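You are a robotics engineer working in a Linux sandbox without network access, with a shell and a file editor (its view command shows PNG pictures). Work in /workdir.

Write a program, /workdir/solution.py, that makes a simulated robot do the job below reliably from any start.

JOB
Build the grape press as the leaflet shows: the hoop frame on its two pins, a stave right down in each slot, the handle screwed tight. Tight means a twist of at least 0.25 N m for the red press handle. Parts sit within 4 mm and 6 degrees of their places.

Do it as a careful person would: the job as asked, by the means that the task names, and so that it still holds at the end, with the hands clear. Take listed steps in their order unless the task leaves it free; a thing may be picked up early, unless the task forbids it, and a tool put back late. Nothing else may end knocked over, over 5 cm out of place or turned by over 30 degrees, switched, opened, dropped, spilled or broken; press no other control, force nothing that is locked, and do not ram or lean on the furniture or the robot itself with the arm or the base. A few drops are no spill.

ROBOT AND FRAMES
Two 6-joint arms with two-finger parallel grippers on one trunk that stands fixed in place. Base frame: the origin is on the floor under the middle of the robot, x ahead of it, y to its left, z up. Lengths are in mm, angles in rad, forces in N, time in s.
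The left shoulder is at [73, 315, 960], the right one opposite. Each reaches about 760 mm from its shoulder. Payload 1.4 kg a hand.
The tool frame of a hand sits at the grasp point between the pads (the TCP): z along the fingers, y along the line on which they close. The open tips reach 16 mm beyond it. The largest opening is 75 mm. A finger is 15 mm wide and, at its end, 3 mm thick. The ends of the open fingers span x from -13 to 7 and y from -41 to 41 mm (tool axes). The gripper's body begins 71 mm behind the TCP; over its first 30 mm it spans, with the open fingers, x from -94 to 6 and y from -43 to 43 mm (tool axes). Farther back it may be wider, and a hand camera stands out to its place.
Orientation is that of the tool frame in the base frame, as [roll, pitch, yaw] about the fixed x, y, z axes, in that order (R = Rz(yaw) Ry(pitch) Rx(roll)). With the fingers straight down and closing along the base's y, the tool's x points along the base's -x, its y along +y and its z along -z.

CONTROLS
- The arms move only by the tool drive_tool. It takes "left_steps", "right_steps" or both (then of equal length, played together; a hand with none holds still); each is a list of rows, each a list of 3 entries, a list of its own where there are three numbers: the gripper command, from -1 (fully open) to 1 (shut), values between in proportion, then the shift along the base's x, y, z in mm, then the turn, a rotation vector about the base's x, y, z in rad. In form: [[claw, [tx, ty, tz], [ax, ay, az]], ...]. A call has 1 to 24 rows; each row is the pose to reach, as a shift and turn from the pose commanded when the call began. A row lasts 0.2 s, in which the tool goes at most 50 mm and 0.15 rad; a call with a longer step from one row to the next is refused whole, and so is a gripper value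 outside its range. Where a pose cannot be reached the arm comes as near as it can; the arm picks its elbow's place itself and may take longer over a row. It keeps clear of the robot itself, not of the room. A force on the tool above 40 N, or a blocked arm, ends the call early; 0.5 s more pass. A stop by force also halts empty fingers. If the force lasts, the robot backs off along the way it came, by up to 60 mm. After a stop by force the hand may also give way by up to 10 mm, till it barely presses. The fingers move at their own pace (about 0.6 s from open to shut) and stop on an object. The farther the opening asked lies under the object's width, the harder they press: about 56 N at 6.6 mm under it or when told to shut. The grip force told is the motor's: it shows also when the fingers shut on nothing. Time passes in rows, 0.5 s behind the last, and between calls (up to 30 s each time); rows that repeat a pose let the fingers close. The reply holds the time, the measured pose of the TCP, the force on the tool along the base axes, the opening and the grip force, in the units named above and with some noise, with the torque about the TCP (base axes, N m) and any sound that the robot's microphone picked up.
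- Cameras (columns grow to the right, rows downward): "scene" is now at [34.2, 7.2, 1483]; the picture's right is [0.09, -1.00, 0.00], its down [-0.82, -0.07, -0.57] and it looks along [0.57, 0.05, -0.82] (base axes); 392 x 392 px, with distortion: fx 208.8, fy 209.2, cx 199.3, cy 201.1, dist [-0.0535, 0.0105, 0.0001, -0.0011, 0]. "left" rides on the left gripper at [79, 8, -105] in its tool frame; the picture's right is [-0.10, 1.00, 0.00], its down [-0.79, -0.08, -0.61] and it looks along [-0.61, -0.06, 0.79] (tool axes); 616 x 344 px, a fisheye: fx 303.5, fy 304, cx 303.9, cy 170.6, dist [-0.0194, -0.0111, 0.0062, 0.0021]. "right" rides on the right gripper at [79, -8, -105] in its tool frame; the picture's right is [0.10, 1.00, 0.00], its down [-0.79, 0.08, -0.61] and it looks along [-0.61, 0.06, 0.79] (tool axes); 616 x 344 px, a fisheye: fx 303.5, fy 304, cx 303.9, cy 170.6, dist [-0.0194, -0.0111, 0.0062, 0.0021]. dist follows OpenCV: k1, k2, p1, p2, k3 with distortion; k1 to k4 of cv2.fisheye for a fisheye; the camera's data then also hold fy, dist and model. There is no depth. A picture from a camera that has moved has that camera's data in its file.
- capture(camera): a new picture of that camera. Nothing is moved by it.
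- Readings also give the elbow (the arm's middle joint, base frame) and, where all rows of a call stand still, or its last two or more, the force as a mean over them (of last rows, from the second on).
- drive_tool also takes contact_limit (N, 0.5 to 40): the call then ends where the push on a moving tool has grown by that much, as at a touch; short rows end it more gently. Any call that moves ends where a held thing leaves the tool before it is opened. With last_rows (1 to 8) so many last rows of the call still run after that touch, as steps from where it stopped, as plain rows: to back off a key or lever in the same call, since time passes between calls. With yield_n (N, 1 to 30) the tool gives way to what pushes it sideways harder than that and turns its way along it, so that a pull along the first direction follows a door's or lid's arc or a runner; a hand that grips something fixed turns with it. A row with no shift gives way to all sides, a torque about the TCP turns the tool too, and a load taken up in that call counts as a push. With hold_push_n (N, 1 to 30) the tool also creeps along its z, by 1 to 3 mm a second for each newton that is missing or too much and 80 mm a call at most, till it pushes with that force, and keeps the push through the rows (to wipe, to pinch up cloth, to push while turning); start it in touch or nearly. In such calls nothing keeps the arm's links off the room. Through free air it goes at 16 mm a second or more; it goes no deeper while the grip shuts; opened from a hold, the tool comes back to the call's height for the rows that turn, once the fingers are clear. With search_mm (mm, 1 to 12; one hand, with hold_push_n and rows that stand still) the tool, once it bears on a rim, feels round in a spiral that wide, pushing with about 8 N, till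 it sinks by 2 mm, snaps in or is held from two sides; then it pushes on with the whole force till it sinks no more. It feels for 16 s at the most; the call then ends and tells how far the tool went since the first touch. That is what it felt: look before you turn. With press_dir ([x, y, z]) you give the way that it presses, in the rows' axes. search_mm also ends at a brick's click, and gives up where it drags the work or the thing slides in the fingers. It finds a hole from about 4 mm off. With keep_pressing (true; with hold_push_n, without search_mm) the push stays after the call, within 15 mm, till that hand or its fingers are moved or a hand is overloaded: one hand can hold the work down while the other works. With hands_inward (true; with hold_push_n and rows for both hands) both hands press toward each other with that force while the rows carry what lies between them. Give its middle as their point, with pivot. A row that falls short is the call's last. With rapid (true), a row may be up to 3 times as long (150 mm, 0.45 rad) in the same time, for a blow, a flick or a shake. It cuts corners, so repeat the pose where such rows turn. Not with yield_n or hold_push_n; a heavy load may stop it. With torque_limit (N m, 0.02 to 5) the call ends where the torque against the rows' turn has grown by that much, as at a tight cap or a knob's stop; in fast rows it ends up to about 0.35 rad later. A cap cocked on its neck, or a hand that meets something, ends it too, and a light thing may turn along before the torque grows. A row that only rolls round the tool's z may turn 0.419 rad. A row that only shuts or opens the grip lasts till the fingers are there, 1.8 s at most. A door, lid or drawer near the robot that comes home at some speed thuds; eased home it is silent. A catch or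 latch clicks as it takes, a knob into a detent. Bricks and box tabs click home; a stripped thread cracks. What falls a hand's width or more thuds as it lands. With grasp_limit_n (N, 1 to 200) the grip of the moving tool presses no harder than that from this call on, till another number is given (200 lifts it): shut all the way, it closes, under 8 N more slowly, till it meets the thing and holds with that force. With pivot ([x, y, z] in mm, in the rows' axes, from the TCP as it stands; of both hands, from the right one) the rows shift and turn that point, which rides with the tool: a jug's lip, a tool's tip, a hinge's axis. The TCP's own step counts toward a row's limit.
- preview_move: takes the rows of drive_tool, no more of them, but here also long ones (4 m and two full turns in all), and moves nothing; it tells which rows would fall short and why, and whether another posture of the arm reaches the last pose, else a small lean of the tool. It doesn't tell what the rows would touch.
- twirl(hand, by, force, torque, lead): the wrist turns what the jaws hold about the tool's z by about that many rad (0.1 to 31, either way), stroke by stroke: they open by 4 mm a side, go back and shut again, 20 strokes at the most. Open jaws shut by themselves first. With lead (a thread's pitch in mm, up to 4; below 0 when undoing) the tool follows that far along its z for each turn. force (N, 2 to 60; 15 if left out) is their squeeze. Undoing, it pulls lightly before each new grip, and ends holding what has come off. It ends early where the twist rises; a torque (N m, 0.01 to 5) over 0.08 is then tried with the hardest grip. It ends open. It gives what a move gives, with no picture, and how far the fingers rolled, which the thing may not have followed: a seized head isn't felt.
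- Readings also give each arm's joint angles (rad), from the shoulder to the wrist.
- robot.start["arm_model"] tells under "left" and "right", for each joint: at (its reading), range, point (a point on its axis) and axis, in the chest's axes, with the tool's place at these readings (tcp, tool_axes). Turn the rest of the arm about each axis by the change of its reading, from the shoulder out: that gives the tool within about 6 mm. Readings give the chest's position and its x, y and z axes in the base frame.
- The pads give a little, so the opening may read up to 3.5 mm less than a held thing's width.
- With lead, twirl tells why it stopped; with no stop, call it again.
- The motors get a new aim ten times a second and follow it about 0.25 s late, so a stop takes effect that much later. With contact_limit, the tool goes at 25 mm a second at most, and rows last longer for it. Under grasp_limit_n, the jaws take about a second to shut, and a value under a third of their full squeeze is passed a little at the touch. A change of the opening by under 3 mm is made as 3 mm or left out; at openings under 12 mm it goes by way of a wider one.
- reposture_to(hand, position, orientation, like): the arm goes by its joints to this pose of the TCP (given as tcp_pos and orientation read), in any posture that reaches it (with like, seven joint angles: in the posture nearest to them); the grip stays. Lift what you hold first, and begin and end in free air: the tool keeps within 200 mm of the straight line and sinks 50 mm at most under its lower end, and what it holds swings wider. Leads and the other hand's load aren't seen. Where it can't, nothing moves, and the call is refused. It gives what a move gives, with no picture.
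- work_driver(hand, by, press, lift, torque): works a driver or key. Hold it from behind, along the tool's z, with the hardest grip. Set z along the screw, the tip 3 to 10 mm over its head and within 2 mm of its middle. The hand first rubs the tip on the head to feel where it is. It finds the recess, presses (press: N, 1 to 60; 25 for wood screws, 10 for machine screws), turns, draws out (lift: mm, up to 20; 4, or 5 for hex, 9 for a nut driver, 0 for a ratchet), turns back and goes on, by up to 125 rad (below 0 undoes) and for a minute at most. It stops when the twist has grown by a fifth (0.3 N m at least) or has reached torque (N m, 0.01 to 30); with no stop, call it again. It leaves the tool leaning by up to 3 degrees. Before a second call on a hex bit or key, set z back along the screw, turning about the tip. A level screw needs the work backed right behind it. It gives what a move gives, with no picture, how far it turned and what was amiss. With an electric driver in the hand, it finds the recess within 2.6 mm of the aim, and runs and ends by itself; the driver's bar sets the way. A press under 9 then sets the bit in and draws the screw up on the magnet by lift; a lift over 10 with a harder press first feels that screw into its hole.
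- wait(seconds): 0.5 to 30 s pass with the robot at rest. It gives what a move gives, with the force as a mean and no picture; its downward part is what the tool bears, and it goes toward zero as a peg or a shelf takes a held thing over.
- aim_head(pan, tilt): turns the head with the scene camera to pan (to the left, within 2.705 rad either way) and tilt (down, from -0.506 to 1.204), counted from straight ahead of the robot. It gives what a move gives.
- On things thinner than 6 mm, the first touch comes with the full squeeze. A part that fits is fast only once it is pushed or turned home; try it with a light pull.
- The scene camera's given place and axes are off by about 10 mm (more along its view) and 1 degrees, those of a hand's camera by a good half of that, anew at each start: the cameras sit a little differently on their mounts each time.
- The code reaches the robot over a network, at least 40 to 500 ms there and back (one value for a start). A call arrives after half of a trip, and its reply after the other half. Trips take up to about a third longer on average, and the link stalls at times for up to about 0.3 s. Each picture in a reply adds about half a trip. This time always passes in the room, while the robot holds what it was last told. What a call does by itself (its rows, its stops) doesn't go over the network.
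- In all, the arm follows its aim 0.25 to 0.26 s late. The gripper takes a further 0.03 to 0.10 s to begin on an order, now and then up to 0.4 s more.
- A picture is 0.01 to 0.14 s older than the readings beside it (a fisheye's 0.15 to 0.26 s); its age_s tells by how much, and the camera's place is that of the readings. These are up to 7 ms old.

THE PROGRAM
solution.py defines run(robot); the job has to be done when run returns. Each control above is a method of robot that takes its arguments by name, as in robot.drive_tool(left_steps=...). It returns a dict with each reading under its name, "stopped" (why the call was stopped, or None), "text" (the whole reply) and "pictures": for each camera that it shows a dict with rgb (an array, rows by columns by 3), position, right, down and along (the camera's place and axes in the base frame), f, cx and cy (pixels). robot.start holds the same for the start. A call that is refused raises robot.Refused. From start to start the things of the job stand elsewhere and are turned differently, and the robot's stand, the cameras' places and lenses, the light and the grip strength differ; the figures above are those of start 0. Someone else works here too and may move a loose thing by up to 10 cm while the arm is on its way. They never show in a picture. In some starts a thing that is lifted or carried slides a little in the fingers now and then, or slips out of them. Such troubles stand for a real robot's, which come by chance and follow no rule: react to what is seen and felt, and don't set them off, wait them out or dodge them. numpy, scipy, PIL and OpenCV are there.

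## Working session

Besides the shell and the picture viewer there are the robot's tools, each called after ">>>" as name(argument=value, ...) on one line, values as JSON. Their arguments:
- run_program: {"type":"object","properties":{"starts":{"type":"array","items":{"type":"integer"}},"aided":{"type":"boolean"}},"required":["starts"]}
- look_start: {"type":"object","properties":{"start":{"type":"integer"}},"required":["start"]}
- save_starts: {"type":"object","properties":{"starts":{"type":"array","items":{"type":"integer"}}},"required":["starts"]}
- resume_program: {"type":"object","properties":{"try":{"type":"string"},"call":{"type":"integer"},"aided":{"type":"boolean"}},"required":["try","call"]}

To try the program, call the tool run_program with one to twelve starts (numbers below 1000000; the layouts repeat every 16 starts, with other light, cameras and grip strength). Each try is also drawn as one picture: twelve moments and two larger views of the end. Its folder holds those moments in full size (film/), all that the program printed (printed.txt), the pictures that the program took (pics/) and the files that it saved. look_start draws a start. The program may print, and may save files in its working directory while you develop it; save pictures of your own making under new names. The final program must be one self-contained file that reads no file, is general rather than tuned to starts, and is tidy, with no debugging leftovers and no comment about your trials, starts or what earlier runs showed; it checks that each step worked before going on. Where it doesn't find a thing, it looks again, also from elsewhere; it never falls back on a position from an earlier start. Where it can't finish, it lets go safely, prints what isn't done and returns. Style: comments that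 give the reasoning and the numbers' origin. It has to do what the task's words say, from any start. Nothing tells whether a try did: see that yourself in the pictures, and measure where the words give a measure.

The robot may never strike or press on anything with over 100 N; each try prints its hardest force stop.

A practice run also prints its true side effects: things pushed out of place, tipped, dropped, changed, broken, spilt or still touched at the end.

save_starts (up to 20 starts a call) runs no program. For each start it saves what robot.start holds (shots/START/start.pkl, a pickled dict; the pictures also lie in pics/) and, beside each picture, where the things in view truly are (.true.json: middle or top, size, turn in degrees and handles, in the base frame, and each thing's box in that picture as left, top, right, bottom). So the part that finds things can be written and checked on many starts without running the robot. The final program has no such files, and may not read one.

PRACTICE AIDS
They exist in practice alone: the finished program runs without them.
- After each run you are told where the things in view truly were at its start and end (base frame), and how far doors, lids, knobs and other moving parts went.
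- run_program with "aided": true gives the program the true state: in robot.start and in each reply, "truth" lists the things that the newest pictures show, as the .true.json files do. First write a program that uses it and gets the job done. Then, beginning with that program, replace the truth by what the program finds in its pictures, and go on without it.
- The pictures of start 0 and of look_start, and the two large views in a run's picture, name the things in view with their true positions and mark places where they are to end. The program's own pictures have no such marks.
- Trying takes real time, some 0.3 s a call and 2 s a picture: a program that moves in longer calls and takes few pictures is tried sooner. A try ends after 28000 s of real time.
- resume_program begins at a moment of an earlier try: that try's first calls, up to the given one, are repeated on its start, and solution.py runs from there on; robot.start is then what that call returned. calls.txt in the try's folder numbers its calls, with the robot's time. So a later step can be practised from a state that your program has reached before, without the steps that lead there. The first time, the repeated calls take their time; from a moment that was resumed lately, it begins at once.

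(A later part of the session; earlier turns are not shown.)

View /workdir/dev/m.png

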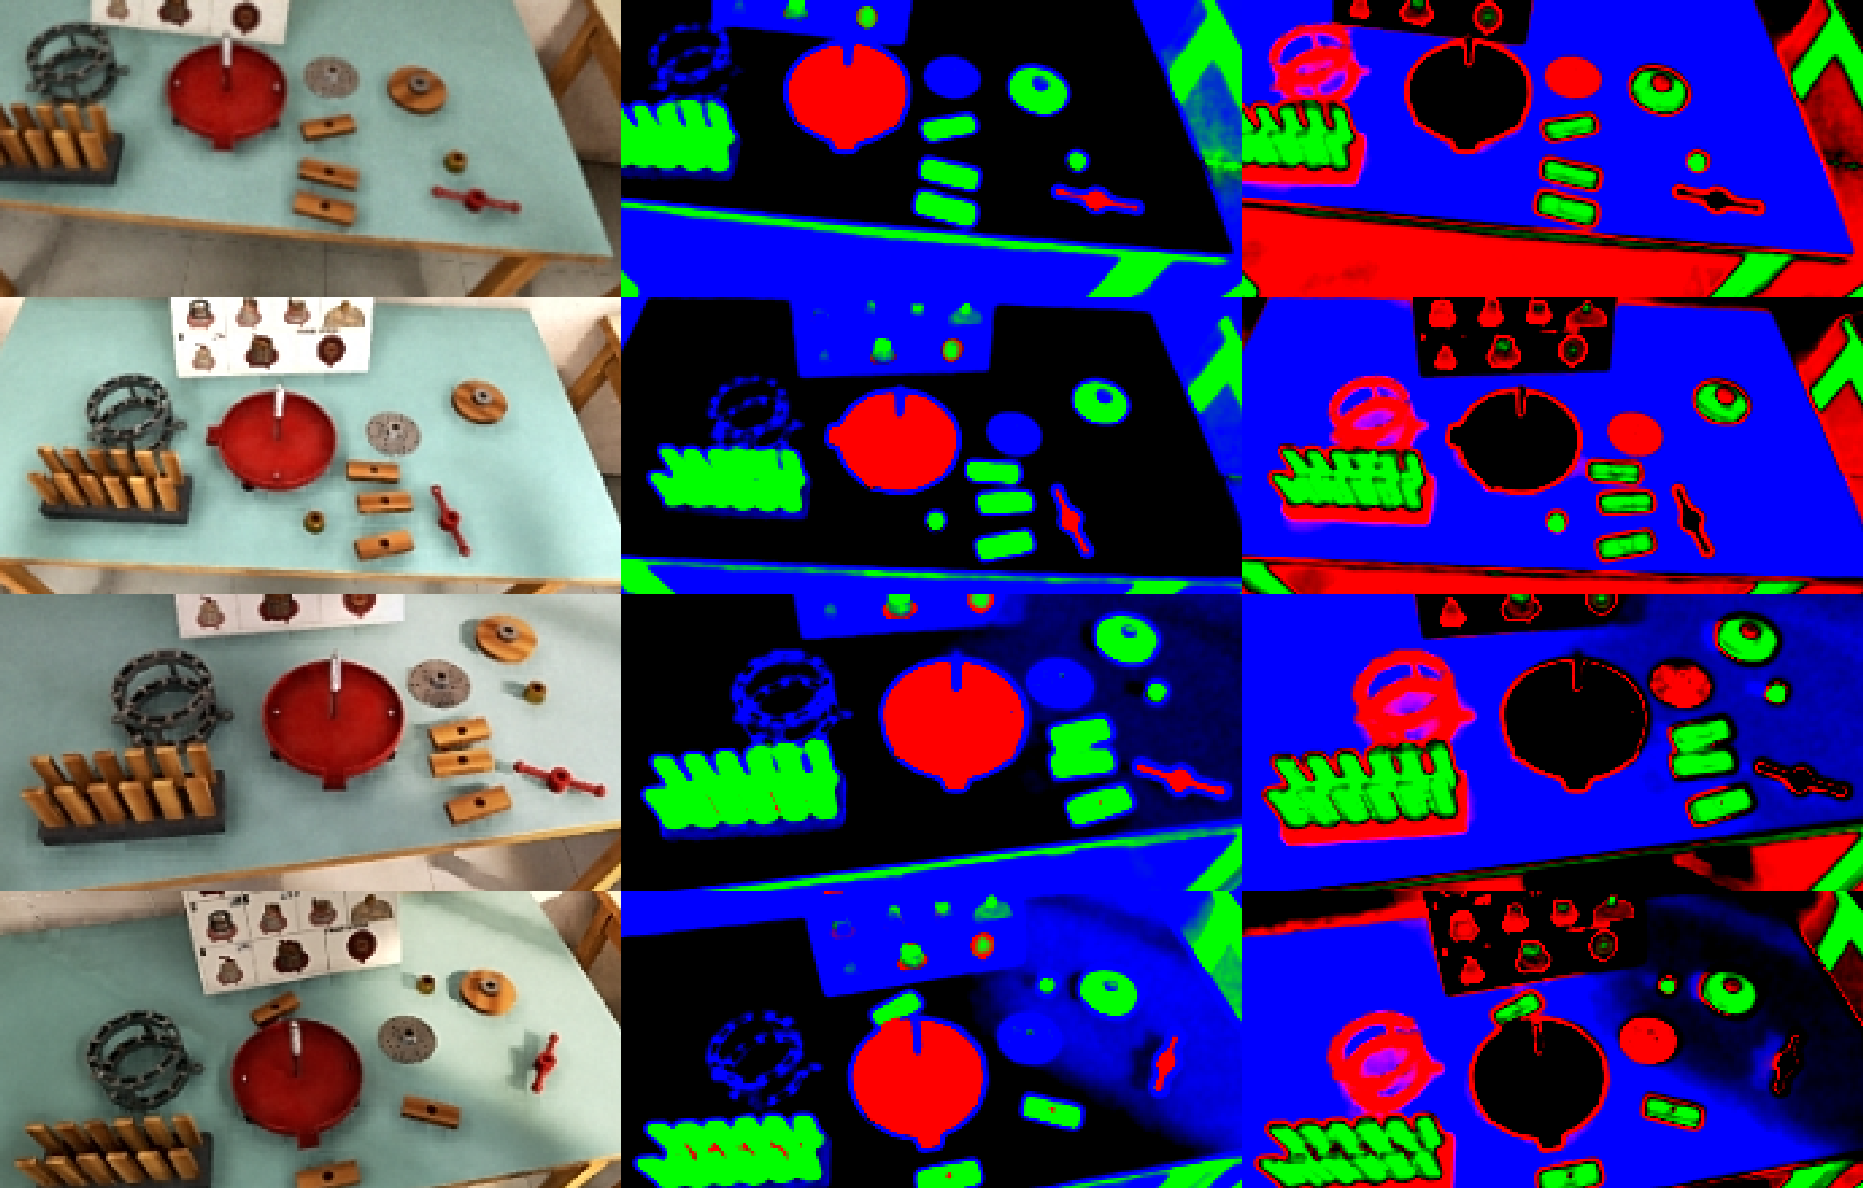

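```bash
cd /workdir; ls; wc -l src/* dev/* old/*; cat src/a_geom.py
```

```text
dev
old
pics
runs
shots
solution.py
src
start0
    159 src/a_geom.py
    407 src/b_vision.py
    166 src/c_parts.py
     48 dev/D.pkl
     36 dev/ba.py
     27 dev/cam.py
     40 dev/kin.py
     21 dev/lay.py
   5048 dev/m.png
  12367 dev/m1.png
  17746 dev/m2.png
     10 dev/mont.py
     80 dev/par.py
     18 dev/plot.py
    760 dev/rec.pkl
     13 dev/sheet.py
     18 dev/t1.py
     20 dev/t2.py
     27 dev/t3.py
     24 dev/t4.py
     10 dev/t5.py
     22 dev/t6.py
     36 dev/t7.py
     23 dev/tri.py
     16 dev/u1.py
     12 dev/u2.py
     30 dev/v.py
     17 dev/w.py
      2 dev/x.sh
     67 dev/xlib.py
     66 old/a_geom.py
    369 old/b_vision.py
  37705 total
"""Builds the grape press in the leaflet's order: strainer, round board, three blocks crosswise, hoop frame,
twelve staves, collar, handle.

The arms are soft and their readings are degrees off, so the cameras lead. Every picture is matched against
the known shapes of the parts, and one Kalman filter keeps both the parts' places and each arm's errors.
The same softness gives forces: a joint that is commanded beyond where it can go pushes in proportion.

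Lengths are in mm, angles in rad, forces in N. The world frame is the robot's base frame. A part's own frame
has its origin in the middle of its underside, z up. Sizes were measured in close pictures of the parts.
"""
import itertools

import cv2
import numpy as np
from scipy.linalg import block_diag
from scipy.spatial import ConvexHull
from scipy.spatial.transform import Rotation

# ----------------------------------------------------------------------------------------------
# Poses (4 x 4 matrices) and the arms' kinematics
# ----------------------------------------------------------------------------------------------

TABLE_Z = 740.0
UP = np.array([0.0, 0.0, 1.0])
DOWN = np.diag([-1.0, 1.0, -1.0])  # the tool's axes with the fingers straight down, closing along y


def unit(v):
    v = np.asarray(v, float)
    return v / np.linalg.norm(v, axis=-1, keepdims=True)


def wrap(a, period=2 * np.pi):
    return (a + period / 2) % period - period / 2


def ramp(x, zero, one):
    return np.clip((x - zero) / (one - zero), 0.0, 1.0)


def rot_x(a):
    c, s = np.cos(a), np.sin(a)
    return np.array([[1, 0, 0], [0, c, -s], [0, s, c]])


def rot_y(a):
    c, s = np.cos(a), np.sin(a)
    return np.array([[c, 0, s], [0, 1, 0], [-s, 0, c]])


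def rot_z(a):
    c, s = np.cos(a), np.sin(a)
    return np.array([[c, -s, 0], [s, c, 0], [0, 0, 1]])


def expm(v):
    return cv2.Rodrigues(np.array(v, float))[0]


def logm(R):
    return Rotation.from_matrix(R).as_rotvec()


def pose(R, p):
    T = np.eye(4)
    T[:3, :3], T[:3, 3] = R, p
    return T


def upright(x, y, z, yaw=0.0):
    return pose(rot_z(yaw), [x, y, z])


def inv(T):
    return pose(T[:3, :3].T, -T[:3, :3].T @ T[:3, 3])


def apply(T, P):
    return np.asarray(P, float) @ T[:3, :3].T + T[:3, 3]


def shifted(T, by):
    return pose(T[:3, :3], T[:3, 3] + by)


def moved(T, step):
    """T shifted by step[:3] and turned about its own origin by step[3:] (world axes)."""
    return pose(expm(step[3:]) @ T[:3, :3], T[:3, 3] + step[:3])


def step_between(A, B):
    """The step that moves A to B."""
    return np.r_[B[:3, 3] - A[:3, 3], logm(B[:3, :3] @ A[:3, :3].T)]


def bearing(v):
    return np.arctan2(v[1], v[0])


def toward(angle):
    return np.array([np.cos(angle), np.sin(angle), 0.0])


def tool_axes(heading, tilt):
    """Fingers that lean from straight down by tilt, tips toward the heading, and close level across it.

    The camera is then behind and under them."""
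    return rot_z(heading) @ rot_y(-tilt) @ DOWN


# The links, from robot.start["arm_model"]. The joints are: azimuth, shoulder, elbow, wrist pitch, wrist yaw, roll.
ARM_AXIS = {'left': np.array([60.0, 300.0, 0.0]), 'right': np.array([60.0, -300.0, 0.0])}
SHOULDER = np.array([20.0, 0.0, 960.0])  # from the foot of the arm's upright axis
UPPER_ARM, FOREARM, FOREARM_BEND = 264.0, np.hypot(245.0, 60.0), np.arctan2(60.0, 245.0)
WRIST_LINK = 74.0
WRIST = np.array([-44.0, 0.0, -166.3])  # where the last two axes meet, in the tool frame
LOWEST = np.array([-2.5, -1.5, FOREARM_BEND + 0.22, -1.53, -1.53, -2.05])  # the elbow keeps a little bend
HIGHEST = np.array([2.5, 2.0, 3.0, 1.53, 1.53, 2.05])


def links(side, q):
    """The elbow's and the wrist pitch joint's places, and the tool's pose."""
    azimuth, shoulder, elbow, pitch, yaw, roll = q
    turn, lean = rot_z(azimuth), shoulder + elbow + pitch - np.pi
    first = SHOULDER + rot_y(shoulder)[:, 2] * UPPER_ARM
    second = first + rot_y(shoulder + elbow - FOREARM_BEND)[:, 2] * FOREARM
    third = second - rot_y(lean)[:, 2] * WRIST_LINK
    first, second, third = ARM_AXIS[side] + np.array([first, second, third]) @ turn.T
    R = turn @ rot_y(lean) @ rot_x(yaw) @ rot_z(roll) @ DOWN
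    return first, second, pose(R, third - R @ WRIST)


def forward(side, q):
    return links(side, q)[2]


def joints_for(side, T):
    """The joint angles for a tool pose. Beyond reach, the elbow comes out straight."""
    wrist = apply(T, WRIST) - ARM_AXIS[side]
    azimuth = bearing(wrist)
    M = rot_z(-azimuth) @ T[:3, :3] @ DOWN
    lean, yaw, roll = np.arctan2(M[0, 2], M[2, 2]), -np.arcsin(np.clip(M[1, 2], -1, 1)), np.arctan2(M[1, 0], M[1, 1])
    out = np.hypot(wrist[0], wrist[1]) + WRIST_LINK * np.sin(lean) - SHOULDER[0]
    up = wrist[2] + WRIST_LINK * np.cos(lean) - SHOULDER[2]
    bend = np.arccos(np.clip((out ** 2 + up ** 2 - UPPER_ARM ** 2 - FOREARM ** 2) / (2 * UPPER_ARM * FOREARM), -1, 1))
    shoulder = np.arctan2(out, up) - np.arctan2(FOREARM * np.sin(bend), UPPER_ARM + FOREARM * np.cos(bend))
    elbow = bend + FOREARM_BEND
    return np.array([azimuth, shoulder, elbow, lean + np.pi - shoulder - elbow, yaw, roll])


def leeway(q):
    """How far the nearest joint is from its limit."""
    return min(np.min(q - LOWEST), np.min(HIGHEST - q))


def slopes(function, x):
    """The steps of a pose per unit of each entry of x, as columns."""
    T = function(x)
    return np.array([step_between(T, function(x + 1e-4 * e)) for e in np.eye(len(x))]).T / 1e-4
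```

```bash
cd /workdir; cat src/b_vision.py
```

```text
# ----------------------------------------------------------------------------------------------
# Pictures, and fitting of known shapes to their edges
# ----------------------------------------------------------------------------------------------

class Placed:
    """Something with a pose T. It may ride on a parent, and a fit that is under way shifts it by step."""

    def place(self, T, parent=None):
        self.parent, self.step = parent, np.zeros(6)
        self.local = T.copy() if parent is None else inv(parent.T) @ T

    @property
    def T(self):
        T = self.local if self.parent is None else self.parent.T @ self.local
        return moved(T, self.step) if self.step.any() else T

    @property
    def at(self):
        return self.T[:3, 3]

    @property
    def yaw(self):
        return bearing(self.T[:3, 0])

    def rides_on(self, other):
        return self is other or (self.parent is not None and self.parent.rides_on(other))


class View(Placed):
    """One picture with its lens. T is the camera's pose (columns: right, down, along)."""

    def __init__(self, pic, teal=None):
        self.rgb = np.ascontiguousarray(pic['rgb'])
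        self.focal = np.array([pic['f'], pic.get('fy', pic['f'])], float)
        self.centre = np.array([pic['cx'], pic['cy']], float)
        self.dist = np.asarray(pic['dist'], float)
        self.fisheye = pic.get('model') == 'fisheye'
        u, _, vt = np.linalg.svd(np.c_[pic['right'], pic['down'], pic['along']])
        self.given = pose(u @ vt, pic['position'])
        self.place(self.given)
        # A root of the intensity shows the edges of the dark frame as well as those of pale wood.
        self.soft = cv2.GaussianBlur(self.rgb.astype(np.float32), (0, 0), 0.7)
        r, g, b = cv2.split(np.sqrt(self.soft + 12.0) * 20.0)
        tone = cv2.merge([(r + g + b) / 3.0, r - g, 0.6 * ((r + g) / 2.0 - b)])
        self.gx = cv2.Sobel(tone, cv2.CV_32F, 1, 0, ksize=3, scale=0.125)
        self.gy = cv2.Sobel(tone, cv2.CV_32F, 0, 1, ksize=3, scale=0.125)
        logs = np.log(self.soft + 10.0)
        self.colour = np.dstack([logs[..., 0] - logs[..., 1], logs[..., 1] - logs[..., 2], self.soft[..., 1]])
        self.teal = self.table_colour(teal)
        self.stuff = self.stuff_maps()

    def table_colour(self, known):
        """The table top's (log red/green, log green/blue, green): the white balance for all else."""
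        colour = self.colour[4::6, 4::6].reshape(-1, 3)
        colour = colour[colour[:, 2] > 70.0]
        # Nothing else in the room is nearly as poor in red as the table top.
        limit = np.percentile(colour[:, 0], 5) + 0.05 if known is None else known[0] + 0.04
        top = colour[colour[:, 0] < limit]
        if len(top) < 60:
            return known if known is not None else np.array([-0.17, 0.07, 160.0])
        return np.median(top, 0) if known is None else np.r_[known[:2], np.median(top[:, 2])]

    def stuff_maps(self):
        """For each material, how much each pixel looks like it (0 to 1).

        Against the table, the two log ratios rise by about (0.6, 0.55) on wood, (1.4, 0) on red paint,
        (0.4, 1) on brass and (0.25, 0) on bare steel; the dark parts are less than half as bright."""
        warm, yellow = self.colour[..., 0] - self.teal[0], self.colour[..., 1] - self.teal[1]
        bright = self.colour[..., 2] / self.teal[2]
        red = ramp(warm - yellow, 0.45, 0.8) * ramp(warm, 0.5, 0.8)
        wood = ramp(warm, 0.25, 0.42) * ramp(yellow, 0.12, 0.3) * (1 - red)
        brass = ramp(yellow, 0.3, 0.6) * (1 - red)
        plain = (1 - red) * (1 - np.maximum(wood, brass))
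        grey = ramp(warm, 0.06, 0.17)
        maps = {'red': red, 'wood': wood, 'brass': brass, 'steel': grey * plain * ramp(bright, 0.15, 0.35),
                'iron': np.maximum(ramp(bright, 0.7, 0.45), grey * ramp(bright, 1.0, 0.8)) * plain,
                'black': ramp(bright, 0.7, 0.4) * plain,
                'table': (1 - grey) * ramp(bright, 0.3, 0.5)}
        return {name: m.astype(np.float32) for name, m in maps.items()}

    def lens(self, X):
        """Pixels of points given in the camera's own axes."""
        k = self.dist
        if self.fisheye:
            r = np.hypot(X[..., 0], X[..., 1]) + 1e-9
            t = np.minimum(np.arctan2(r, X[..., 2]), 1.5)
            t2 = t * t
            xy = X[..., :2] * (t * (1 + t2 * (k[0] + t2 * (k[1] + t2 * (k[2] + t2 * k[3])))) / r)[..., None]
        else:
            z = np.maximum(X[..., 2], 1.0)
            a, b = X[..., 0] / z, X[..., 1] / z
            r2 = a * a + b * b
            g = 1 + r2 * (k[0] + r2 * (k[1] + r2 * k[4]))
            xy = np.stack([a * g + 2 * k[2] * a * b + k[3] * (r2 + 2 * a * a),
                           b * g + k[2] * (r2 + 2 * b * b) + 2 * k[3] * a * b], -1)
        return xy * self.focal + self.centre

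    def project(self, P):
        return self.lens(apply(inv(self.T), P))

    def rays(self, uv):
        """Unit directions, in the base frame, of the given pixels."""
        K = np.array([[self.focal[0], 0, self.centre[0]], [0, self.focal[1], self.centre[1]], [0, 0, 1]])
        uv = np.asarray(uv, float).reshape(-1, 1, 2)
        xy = (cv2.fisheye.undistortPoints if self.fisheye else cv2.undistortPoints)(uv, K, self.dist)
        return unit(np.c_[xy.reshape(-1, 2), np.ones(len(uv))]) @ self.T[:3, :3].T

    def on_level(self, uv, z):
        d = self.rays(uv)
        return self.at + d * ((z - self.at[2]) / np.minimum(d[:, 2], -1e-3))[:, None]

    def inside(self, uv, margin=3.0):
        h, w = self.rgb.shape[:2]
        ok = (uv[..., 0] > margin) & (uv[..., 0] < w - 1 - margin) & (uv[..., 1] > margin) & (uv[..., 1] < h - 1 - margin)
        if self.fisheye:  # the lens's circle ends a little over 310 px from the centre
            ok &= np.linalg.norm(uv - self.centre, axis=-1) < 300.0
        return ok

    def edge_strength(self, uv, normal):
        """Change of tone across the normals at the pixels, less a share of the change along them."""
        gx, gy = lookup(self.gx, uv), lookup(self.gy, uv)
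        nx, ny = normal[..., :1], normal[..., 1:]
        across = np.linalg.norm(gx * nx + gy * ny, axis=-1)
        along = np.linalg.norm(gy * nx - gx * ny, axis=-1)
        return np.maximum(across - 0.7 * along, 0.0)


def lookup(image, uv):
    """Interpolated values of an image at an array of pixels."""
    flat = np.asarray(uv, np.float32).reshape(-1, 2)
    n = len(flat)
    grid = np.zeros((n // 1024 + 1, 1024, 2), np.float32)  # remap takes only a 2D map of bounded size
    grid.reshape(-1, 2)[:n] = flat
    out = cv2.remap(image, grid, None, cv2.INTER_LINEAR, borderMode=cv2.BORDER_REPLICATE)
    return out.reshape((-1,) + image.shape[2:])[:n].reshape(uv.shape[:-1] + image.shape[2:])


class Shape:
    """A part as the camera sees it: sharp edges, outlines of round stretches, and convex solids that hide."""
    SPACING = 3.0  # mm between the points that stand for an edge
    PLANES = 12    # faces of each solid; fewer are padded

    def __init__(self, stuff, levels=None, turns=(0.0,), crowded=False):
        """For find: two heights at which the footprint shows, the yaws to try, and whether it stands among others."""
        self.stuff, self.levels, self.turns, self.crowded = stuff, levels, turns, crowded
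        self.points, self.tangents = np.zeros((0, 3)), np.zeros((0, 3))
        self.rounds, self.balls = [], []
        self.solids, self.corners = np.zeros((0, self.PLANES + 2, 4)), []

    def line(self, a, b):
        a, b = np.asarray(a, float), np.asarray(b, float)
        n = max(1, int(np.linalg.norm(b - a) / self.SPACING + 0.37))
        self.points = np.r_[self.points, a + (b - a) * ((np.arange(n) + 0.5) / n)[:, None]]
        self.tangents = np.r_[self.tangents, np.tile(unit(b - a), (n, 1))]

    def loop(self, corners):
        for a, b in zip(corners, np.roll(corners, -1, 0)):
            self.line(a, b)

    def circle(self, r, z, at=(0.0, 0.0), start=0.0, end=2 * np.pi):
        n = max(10, int((end - start) * r / self.SPACING + 0.37))
        a = start + (np.arange(n) + 0.5) * (end - start) / n
        self.points = np.r_[self.points, np.c_[at[0] + r * np.cos(a), at[1] + r * np.sin(a), np.full(n, z)]]
        self.tangents = np.r_[self.tangents, np.c_[-np.sin(a), np.cos(a), np.zeros(n)]]

    def solid(self, corners):
        self.corners.append(np.asarray(corners, float))
        self.box = np.array([extreme(np.concatenate(self.corners), 0) for extreme in (np.min, np.max)])
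        planes = ConvexHull(self.corners[-1]).equations
        planes = planes[np.unique(np.round(planes * [50, 50, 50, 1] + 0.123), axis=0, return_index=True)[1]]
        self.solids = np.r_[self.solids, np.resize(planes, (1, self.PLANES + 2, 4))]

    def prism(self, outline, z0, z1, edges=True):
        low, high = (np.c_[outline, np.full(len(outline), z)] for z in (z0, z1))
        self.solid(np.r_[low, high])
        if edges:
            self.loop(low)
            self.loop(high)
            for a, b in zip(low, high):
                self.line(a, b)

    def cone(self, r0, z0, r1, z1, at=(0.0, 0.0), rims=(True, True), hides=True):
        """An upright cylinder or cone."""
        self.rounds.append((np.array([at[0], at[1], z0]), np.array([at[0], at[1], z1]), r0, r1))
        for wanted, r, z in zip(rims, (r0, r1), (z0, z1)):
            if wanted:
                self.circle(r, z, at)
        if hides:
            a = np.arange(self.PLANES) * 2 * np.pi / self.PLANES
            self.solid(np.concatenate([np.c_[at[0] + r * np.cos(a), at[1] + r * np.sin(a), np.full(len(a), z)]
                                       for r, z in ((r0, z0), (r1, z1))]))

    def edges_from(self, eye):
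        """Edge points and their directions for a camera at eye (in the shape's own frame)."""
        points, tangents = [self.points], [self.tangents]
        for a, b, r0, r1 in self.rounds:
            length = np.linalg.norm(b - a)
            axis = (b - a) / length
            height = (eye - a) @ axis
            off = eye - a - height * axis
            away = np.linalg.norm(off) + 1e-9
            cos = (r0 + (r1 - r0) * height / length) / away
            if abs(cos) < 0.97:
                n = max(1, int(length / self.SPACING + 0.37))
                for side in (-1, 1):
                    out = (cos * off + side * np.sqrt(1 - cos * cos) * np.cross(axis, off)) / away
                    p, q = a + r0 * out, b + r1 * out
                    points.append(p + (q - p) * ((np.arange(n) + 0.5) / n)[:, None])
                    tangents.append(np.tile(unit(q - p), (n, 1)))
        for middle, r in self.balls:
            sight = unit(eye - middle)
            u = unit(np.cross(sight, [1.0, 0.0, 1e-3]))
            v = np.cross(sight, u)
            a = np.linspace(-2.2, 2.2, 13)[:, None] + (np.pi / 2 if v @ (middle * [1, 1, 0]) > 0 else -np.pi / 2)
            points.append(middle + r * (np.cos(a) * u + np.sin(a) * v))
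            tangents.append(np.cos(a) * v - np.sin(a) * u)
        return np.concatenate(points), np.concatenate(tangents)

    def hides(self, eye, points, grow):
        """Which points lie behind the solids (grown by grow mm), all in the shape's own frame."""
        hidden = np.zeros(len(points), bool)
        rays = (points - eye).astype(np.float32)
        for planes in self.solids.astype(np.float32):
            room = (grow - planes[:, :3] @ eye - planes[:, 3]).astype(np.float32)
            rate = rays @ planes[:, :3].T
            t = room / np.where(np.abs(rate) < 1e-6, 1e-6, rate)
            enter = np.where(rate < -1e-6, t, 0.0).max(1)
            leave = np.where(rate > -1e-6, t, 1.0).min(1)
            hidden |= enter < np.minimum(leave, 1.0)
        return hidden

    def distance(self, points):
        """How far points lie outside the solids; beside an edge it tells a little less than the truth."""
        return np.min(np.max(self.solids[:, :, :3] @ points.T + self.solids[:, :, 3:], 1), 0)


class Body(Placed):
    """A shape at a pose. A fit leaves in it how many of its edge points were in sight, and the share that matched."""

    def __init__(self, kind, shape, T, parent=None):
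        self.kind, self.shape, self.seen, self.match = kind, shape, 0, 0.0
        self.place(T, parent)

    def outline(self, view):
        """The pixels of the body's solids, each as a convex polygon."""
        to_camera = inv(view.T) @ self.T
        solids = [apply(to_camera, corners) for corners in self.shape.corners]
        return [cv2.convexHull(np.round(view.lens(X)).astype(np.int32)) for X in solids if X[:, 2].min() > 5.0]


def doubt(across, up, tilt_deg, turn_deg):
    """The covariance of a step."""
    return np.diag(np.maximum(np.r_[across, across, up, np.radians([tilt_deg, tilt_deg, turn_deg])], 1e-5) ** 2)


def visible_edges(view, body, screens):
    """The edge points of a body that the camera has in sight, and their directions (body's frame)."""
    T, camera = body.T, view.at
    eye = apply(inv(T), camera)
    points, tangents = body.shape.edges_from(eye)
    keep = view.inside(view.project(apply(T, points))) & (np.abs(np.sum(unit(points - eye) * tangents, 1)) < 0.97)
    points, tangents = points[keep], tangents[keep]
    for screen in [body] + [other for other in screens if other is not body]:
        if len(points):
            to_screen = inv(screen.T)
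            start, ends = apply(to_screen, camera), apply(to_screen @ T, points)
            low, high = screen.shape.box
            if np.all(np.minimum(start, ends.min(0)) < high) and np.all(np.maximum(start, ends.max(0)) > low):
                keep = ~screen.shape.hides(start, ends, 1.0 if screen.kind == 'hand' and screen is not body else -0.4)
                points, tangents = points[keep], tangents[keep]
    return points, tangents


def image_normals(view, T, points, tangents):
    uv = view.project(apply(T, points))
    d = unit(view.project(apply(T, points + 0.5 * tangents)) - uv + 1e-12)
    return uv, np.stack([-d[..., 1], d[..., 0]], -1)


def outlines(view, bodies, screens):
    """The bodies' visible outlines: for each point its material, place, and the way out in the picture."""
    found = []
    for body in bodies:
        points, tangents = visible_edges(view, body, screens)
        if len(points):
            T = body.T
            uv, normal = image_normals(view, T, points, tangents)
            eye = apply(inv(T), view.at)
            rays = view.rays(np.r_[uv - 2.5 * normal, uv + 2.5 * normal]) @ T[:3, :3]
            hit = body.shape.hides(eye, eye + 3000.0 * rays, 0.3).astype(float)
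            side, P = hit[:len(uv)] - hit[len(uv):], apply(T, points)
            found += [(body.shape.stuff, P[k], normal[k] * side[k]) for k in np.flatnonzero(side)]
    return found


def search(view, bodies, screens, holder, covariance, tries=1200):
    """Coarse step before fit: shifts the holder within its doubt so that each outline has its material inside
    and not outside. Returns that contrast, up to 1."""
    rng = np.random.default_rng(0)
    found = outlines(view, [body for body in bodies if body.rides_on(holder) != view.rides_on(holder)], screens)
    if len(found) < 8:
        return 0.0
    stuffs, P, normal = (np.array(column) for column in zip(*found[::len(found) // 160 + 1]))
    sign, pivot, root = -1.0 if view.rides_on(holder) else 1.0, holder.at, np.linalg.cholesky(covariance)
    best, width = np.zeros((1, 6)), 1.0
    for gap in (5.0, 3.5, 2.5, 2.0):
        draws = best[rng.integers(len(best), size=tries)] + rng.normal(size=(tries, 6)) * width
        draws[:len(best)] = best
        steps = draws @ root.T
        turns = Rotation.from_rotvec(sign * steps[:, 3:]).as_matrix()
        uv = view.project((P - pivot) @ turns.transpose(0, 2, 1) + pivot + sign * steps[:, None, :3])
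        contrast = np.zeros(tries)
        for stuff in sorted(set(stuffs)):
            own = stuffs == stuff
            blurred = cv2.GaussianBlur(view.stuff[stuff], (0, 0), 0.6 * gap)
            at, out = uv[:, own], gap * normal[own]
            contrast += np.sum(lookup(blurred, at - out) - lookup(blurred, at + out), 1) / len(P)
        order = np.argsort(0.004 * np.sum(draws ** 2, 1) - contrast)
        best, width = draws[order[:12]], width * 0.35
    holder.step = holder.step + steps[order[0]]
    return float(contrast[order[0]])


def find_edges(view, uv, normal, reach):
    """The three best edges within reach px across each point: their pixels and weights."""
    steps = np.arange(-reach - 1, reach + 1.01, 0.5)
    at = uv[:, None] + steps[:, None] * normal[:, None]
    along = np.stack([normal[:, 1], -normal[:, 0]], -1)[:, None]
    s = sum(view.edge_strength(at + k * along, normal[:, None]) for k in (-1.0, 0.0, 1.0)) / 3.0
    before, here, after = s[:, :-2], s[:, 1:-1], s[:, 2:]
    peak = np.where((here > before) & (here >= after) & (here > 1.5), here, 0.0)
    best = np.argsort(-peak, 1)[:, :3]
    before, here, after, peak = (np.take_along_axis(a, best, 1) for a in (before, here, after, peak))
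    offset = steps[1:-1][best] + np.clip(0.25 * (after - before) / np.maximum(2 * here - before - after, 1e-6), -0.3, 0.3)
    weight = peak ** 2 / (peak ** 2 + 25.0) * np.sqrt(peak / (peak[:, :1] + 1e-6))
    return uv[:, None] + offset[..., None] * normal[:, None], weight


def fit(view, bodies, screens, holders, covariance, reach=6.0):
    """Sets the holders' steps so that the bodies' edges lie on the picture's; returns the covariance that remains.

    Each edge point weighs the edges near it by strength and closeness, in a window that narrows from
    reach px to about one."""
    prior = A = np.linalg.inv(covariance)
    for window in ([reach] if reach > 3 else []) + [3.0, 2.0]:
        tracks = []
        for body in bodies:
            points, tangents = visible_edges(view, body, screens)
            body.seen, body.match = len(points), 0.0
            if len(points):
                uv, normal = image_normals(view, body.T, points, tangents)
                signs = [int(body.rides_on(holder)) - int(view.rides_on(holder)) for holder in holders]
                tracks.append((body, points, normal, signs) + find_edges(view, uv, normal, window))
        for sigma in np.geomspace(0.55 * window, max(0.6, 0.22 * window), 5):
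            A, g = prior.copy(), -prior @ np.concatenate([holder.step for holder in holders])
            for body, points, normal, signs, found, weight in tracks:
                P = apply(body.T, points)
                uv = view.project(P + 0.1 * np.eye(4, 3, -1)[:, None])
                slope = np.sum((uv[1:] - uv[0]) * normal, -1).T / 0.1
                gaps = np.sum((found - uv[0][:, None]) * normal[:, None], -1)
                w = weight * np.exp(-0.5 * (gaps / sigma) ** 2)
                gap = np.sum(w * gaps, 1) / (w.sum(1) + 1e-9)
                # Neighbouring points err alike: each counts as good to 1.2 px only, and less where there are many.
                trust = w.sum(1) / (w.sum(1) + 0.15) / 1.2 ** 2 / (1.0 + len(P) / 200.0)
                J = np.zeros((len(P), len(prior)))
                for k in np.flatnonzero(signs):
                    J[:, 6 * k:6 * k + 6] = signs[k] * np.c_[slope, np.cross(P - holders[k].at, slope)]
                A += J.T @ (J * trust[:, None])
                g += J.T @ (trust * gap)
                body.match = float(np.mean(np.max(weight * (np.abs(gaps) < 1.0), 1) > 0.25))
            for holder, step in zip(holders, np.linalg.solve(A, g).reshape(-1, 6)):
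                holder.step = holder.step + step
    return np.linalg.inv(A)


def find(view, shape, screens, middle, radius, cell=3.0):
    """The best place for a shape that stands on the table within radius of the middle: (score up to 1, pose).

    Seen on two of its levels, the picture shows its material over its footprint and the table around that."""
    size = np.abs(shape.box[:, :2]).max() * 1.2 + 15.0
    k, n = int(size / cell), int((radius + size) / cell)
    X, Y = np.meshgrid(middle[0] + cell * np.arange(-n, n + 1), middle[1] + cell * np.arange(-n, n + 1))
    covered = np.zeros(view.rgb.shape[:2], np.uint8)
    for screen in screens:
        for polygon in screen.outline(view):
            cv2.fillConvexPoly(covered, polygon, 1)
    free = 1.0 - cv2.dilate(covered, np.ones((3, 3))).astype(np.float32)
    layers = np.dstack([free, view.stuff[shape.stuff], 1.0 - view.stuff['table']])
    pixels = [view.project(np.dstack([X, Y, np.full(X.shape, TABLE_Z + z)])) for z in shape.levels]
    levels = np.min([lookup(layers, uv) * view.inside(uv)[..., None] for uv in pixels], 0)
    sight, own, strange = (np.ascontiguousarray(levels[..., 0] * layer) for layer in (1.0, levels[..., 1], levels[..., 2]))
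    wrong = own if shape.crowded else (own + strange) / 2
    patch = np.stack(np.meshgrid(*[cell * np.arange(-k, k + 1)] * 2, [shape.levels[0]]), -1).reshape(-1, 3)
    near = np.hypot(X - middle[0], Y - middle[1]) <= radius
    best = (0.0, None)
    for yaw in shape.turns:
        outside = shape.distance(patch @ rot_z(yaw)).reshape(2 * k + 1, 2 * k + 1)
        inner, ring = (mask.astype(np.float32) / mask.sum() for mask in (outside < 0.0, (outside > 3.0) & (outside < 11.0)))
        seen, good, ring_seen, bad = (cv2.filter2D(layer, -1, mask) for layer, mask in
                                      ((sight, inner), (own, inner), (sight, ring), (wrong, ring)))
        score = (good / (0.8 * seen + 0.2) - bad / (0.8 * ring_seen + 0.2)) * (near & (seen > 0.4))
        i = np.unravel_index(np.argmax(score), score.shape)
        if score[i] > best[0]:
            best = (float(score[i]), upright(X[i], Y[i], TABLE_Z, yaw))
    return best
```

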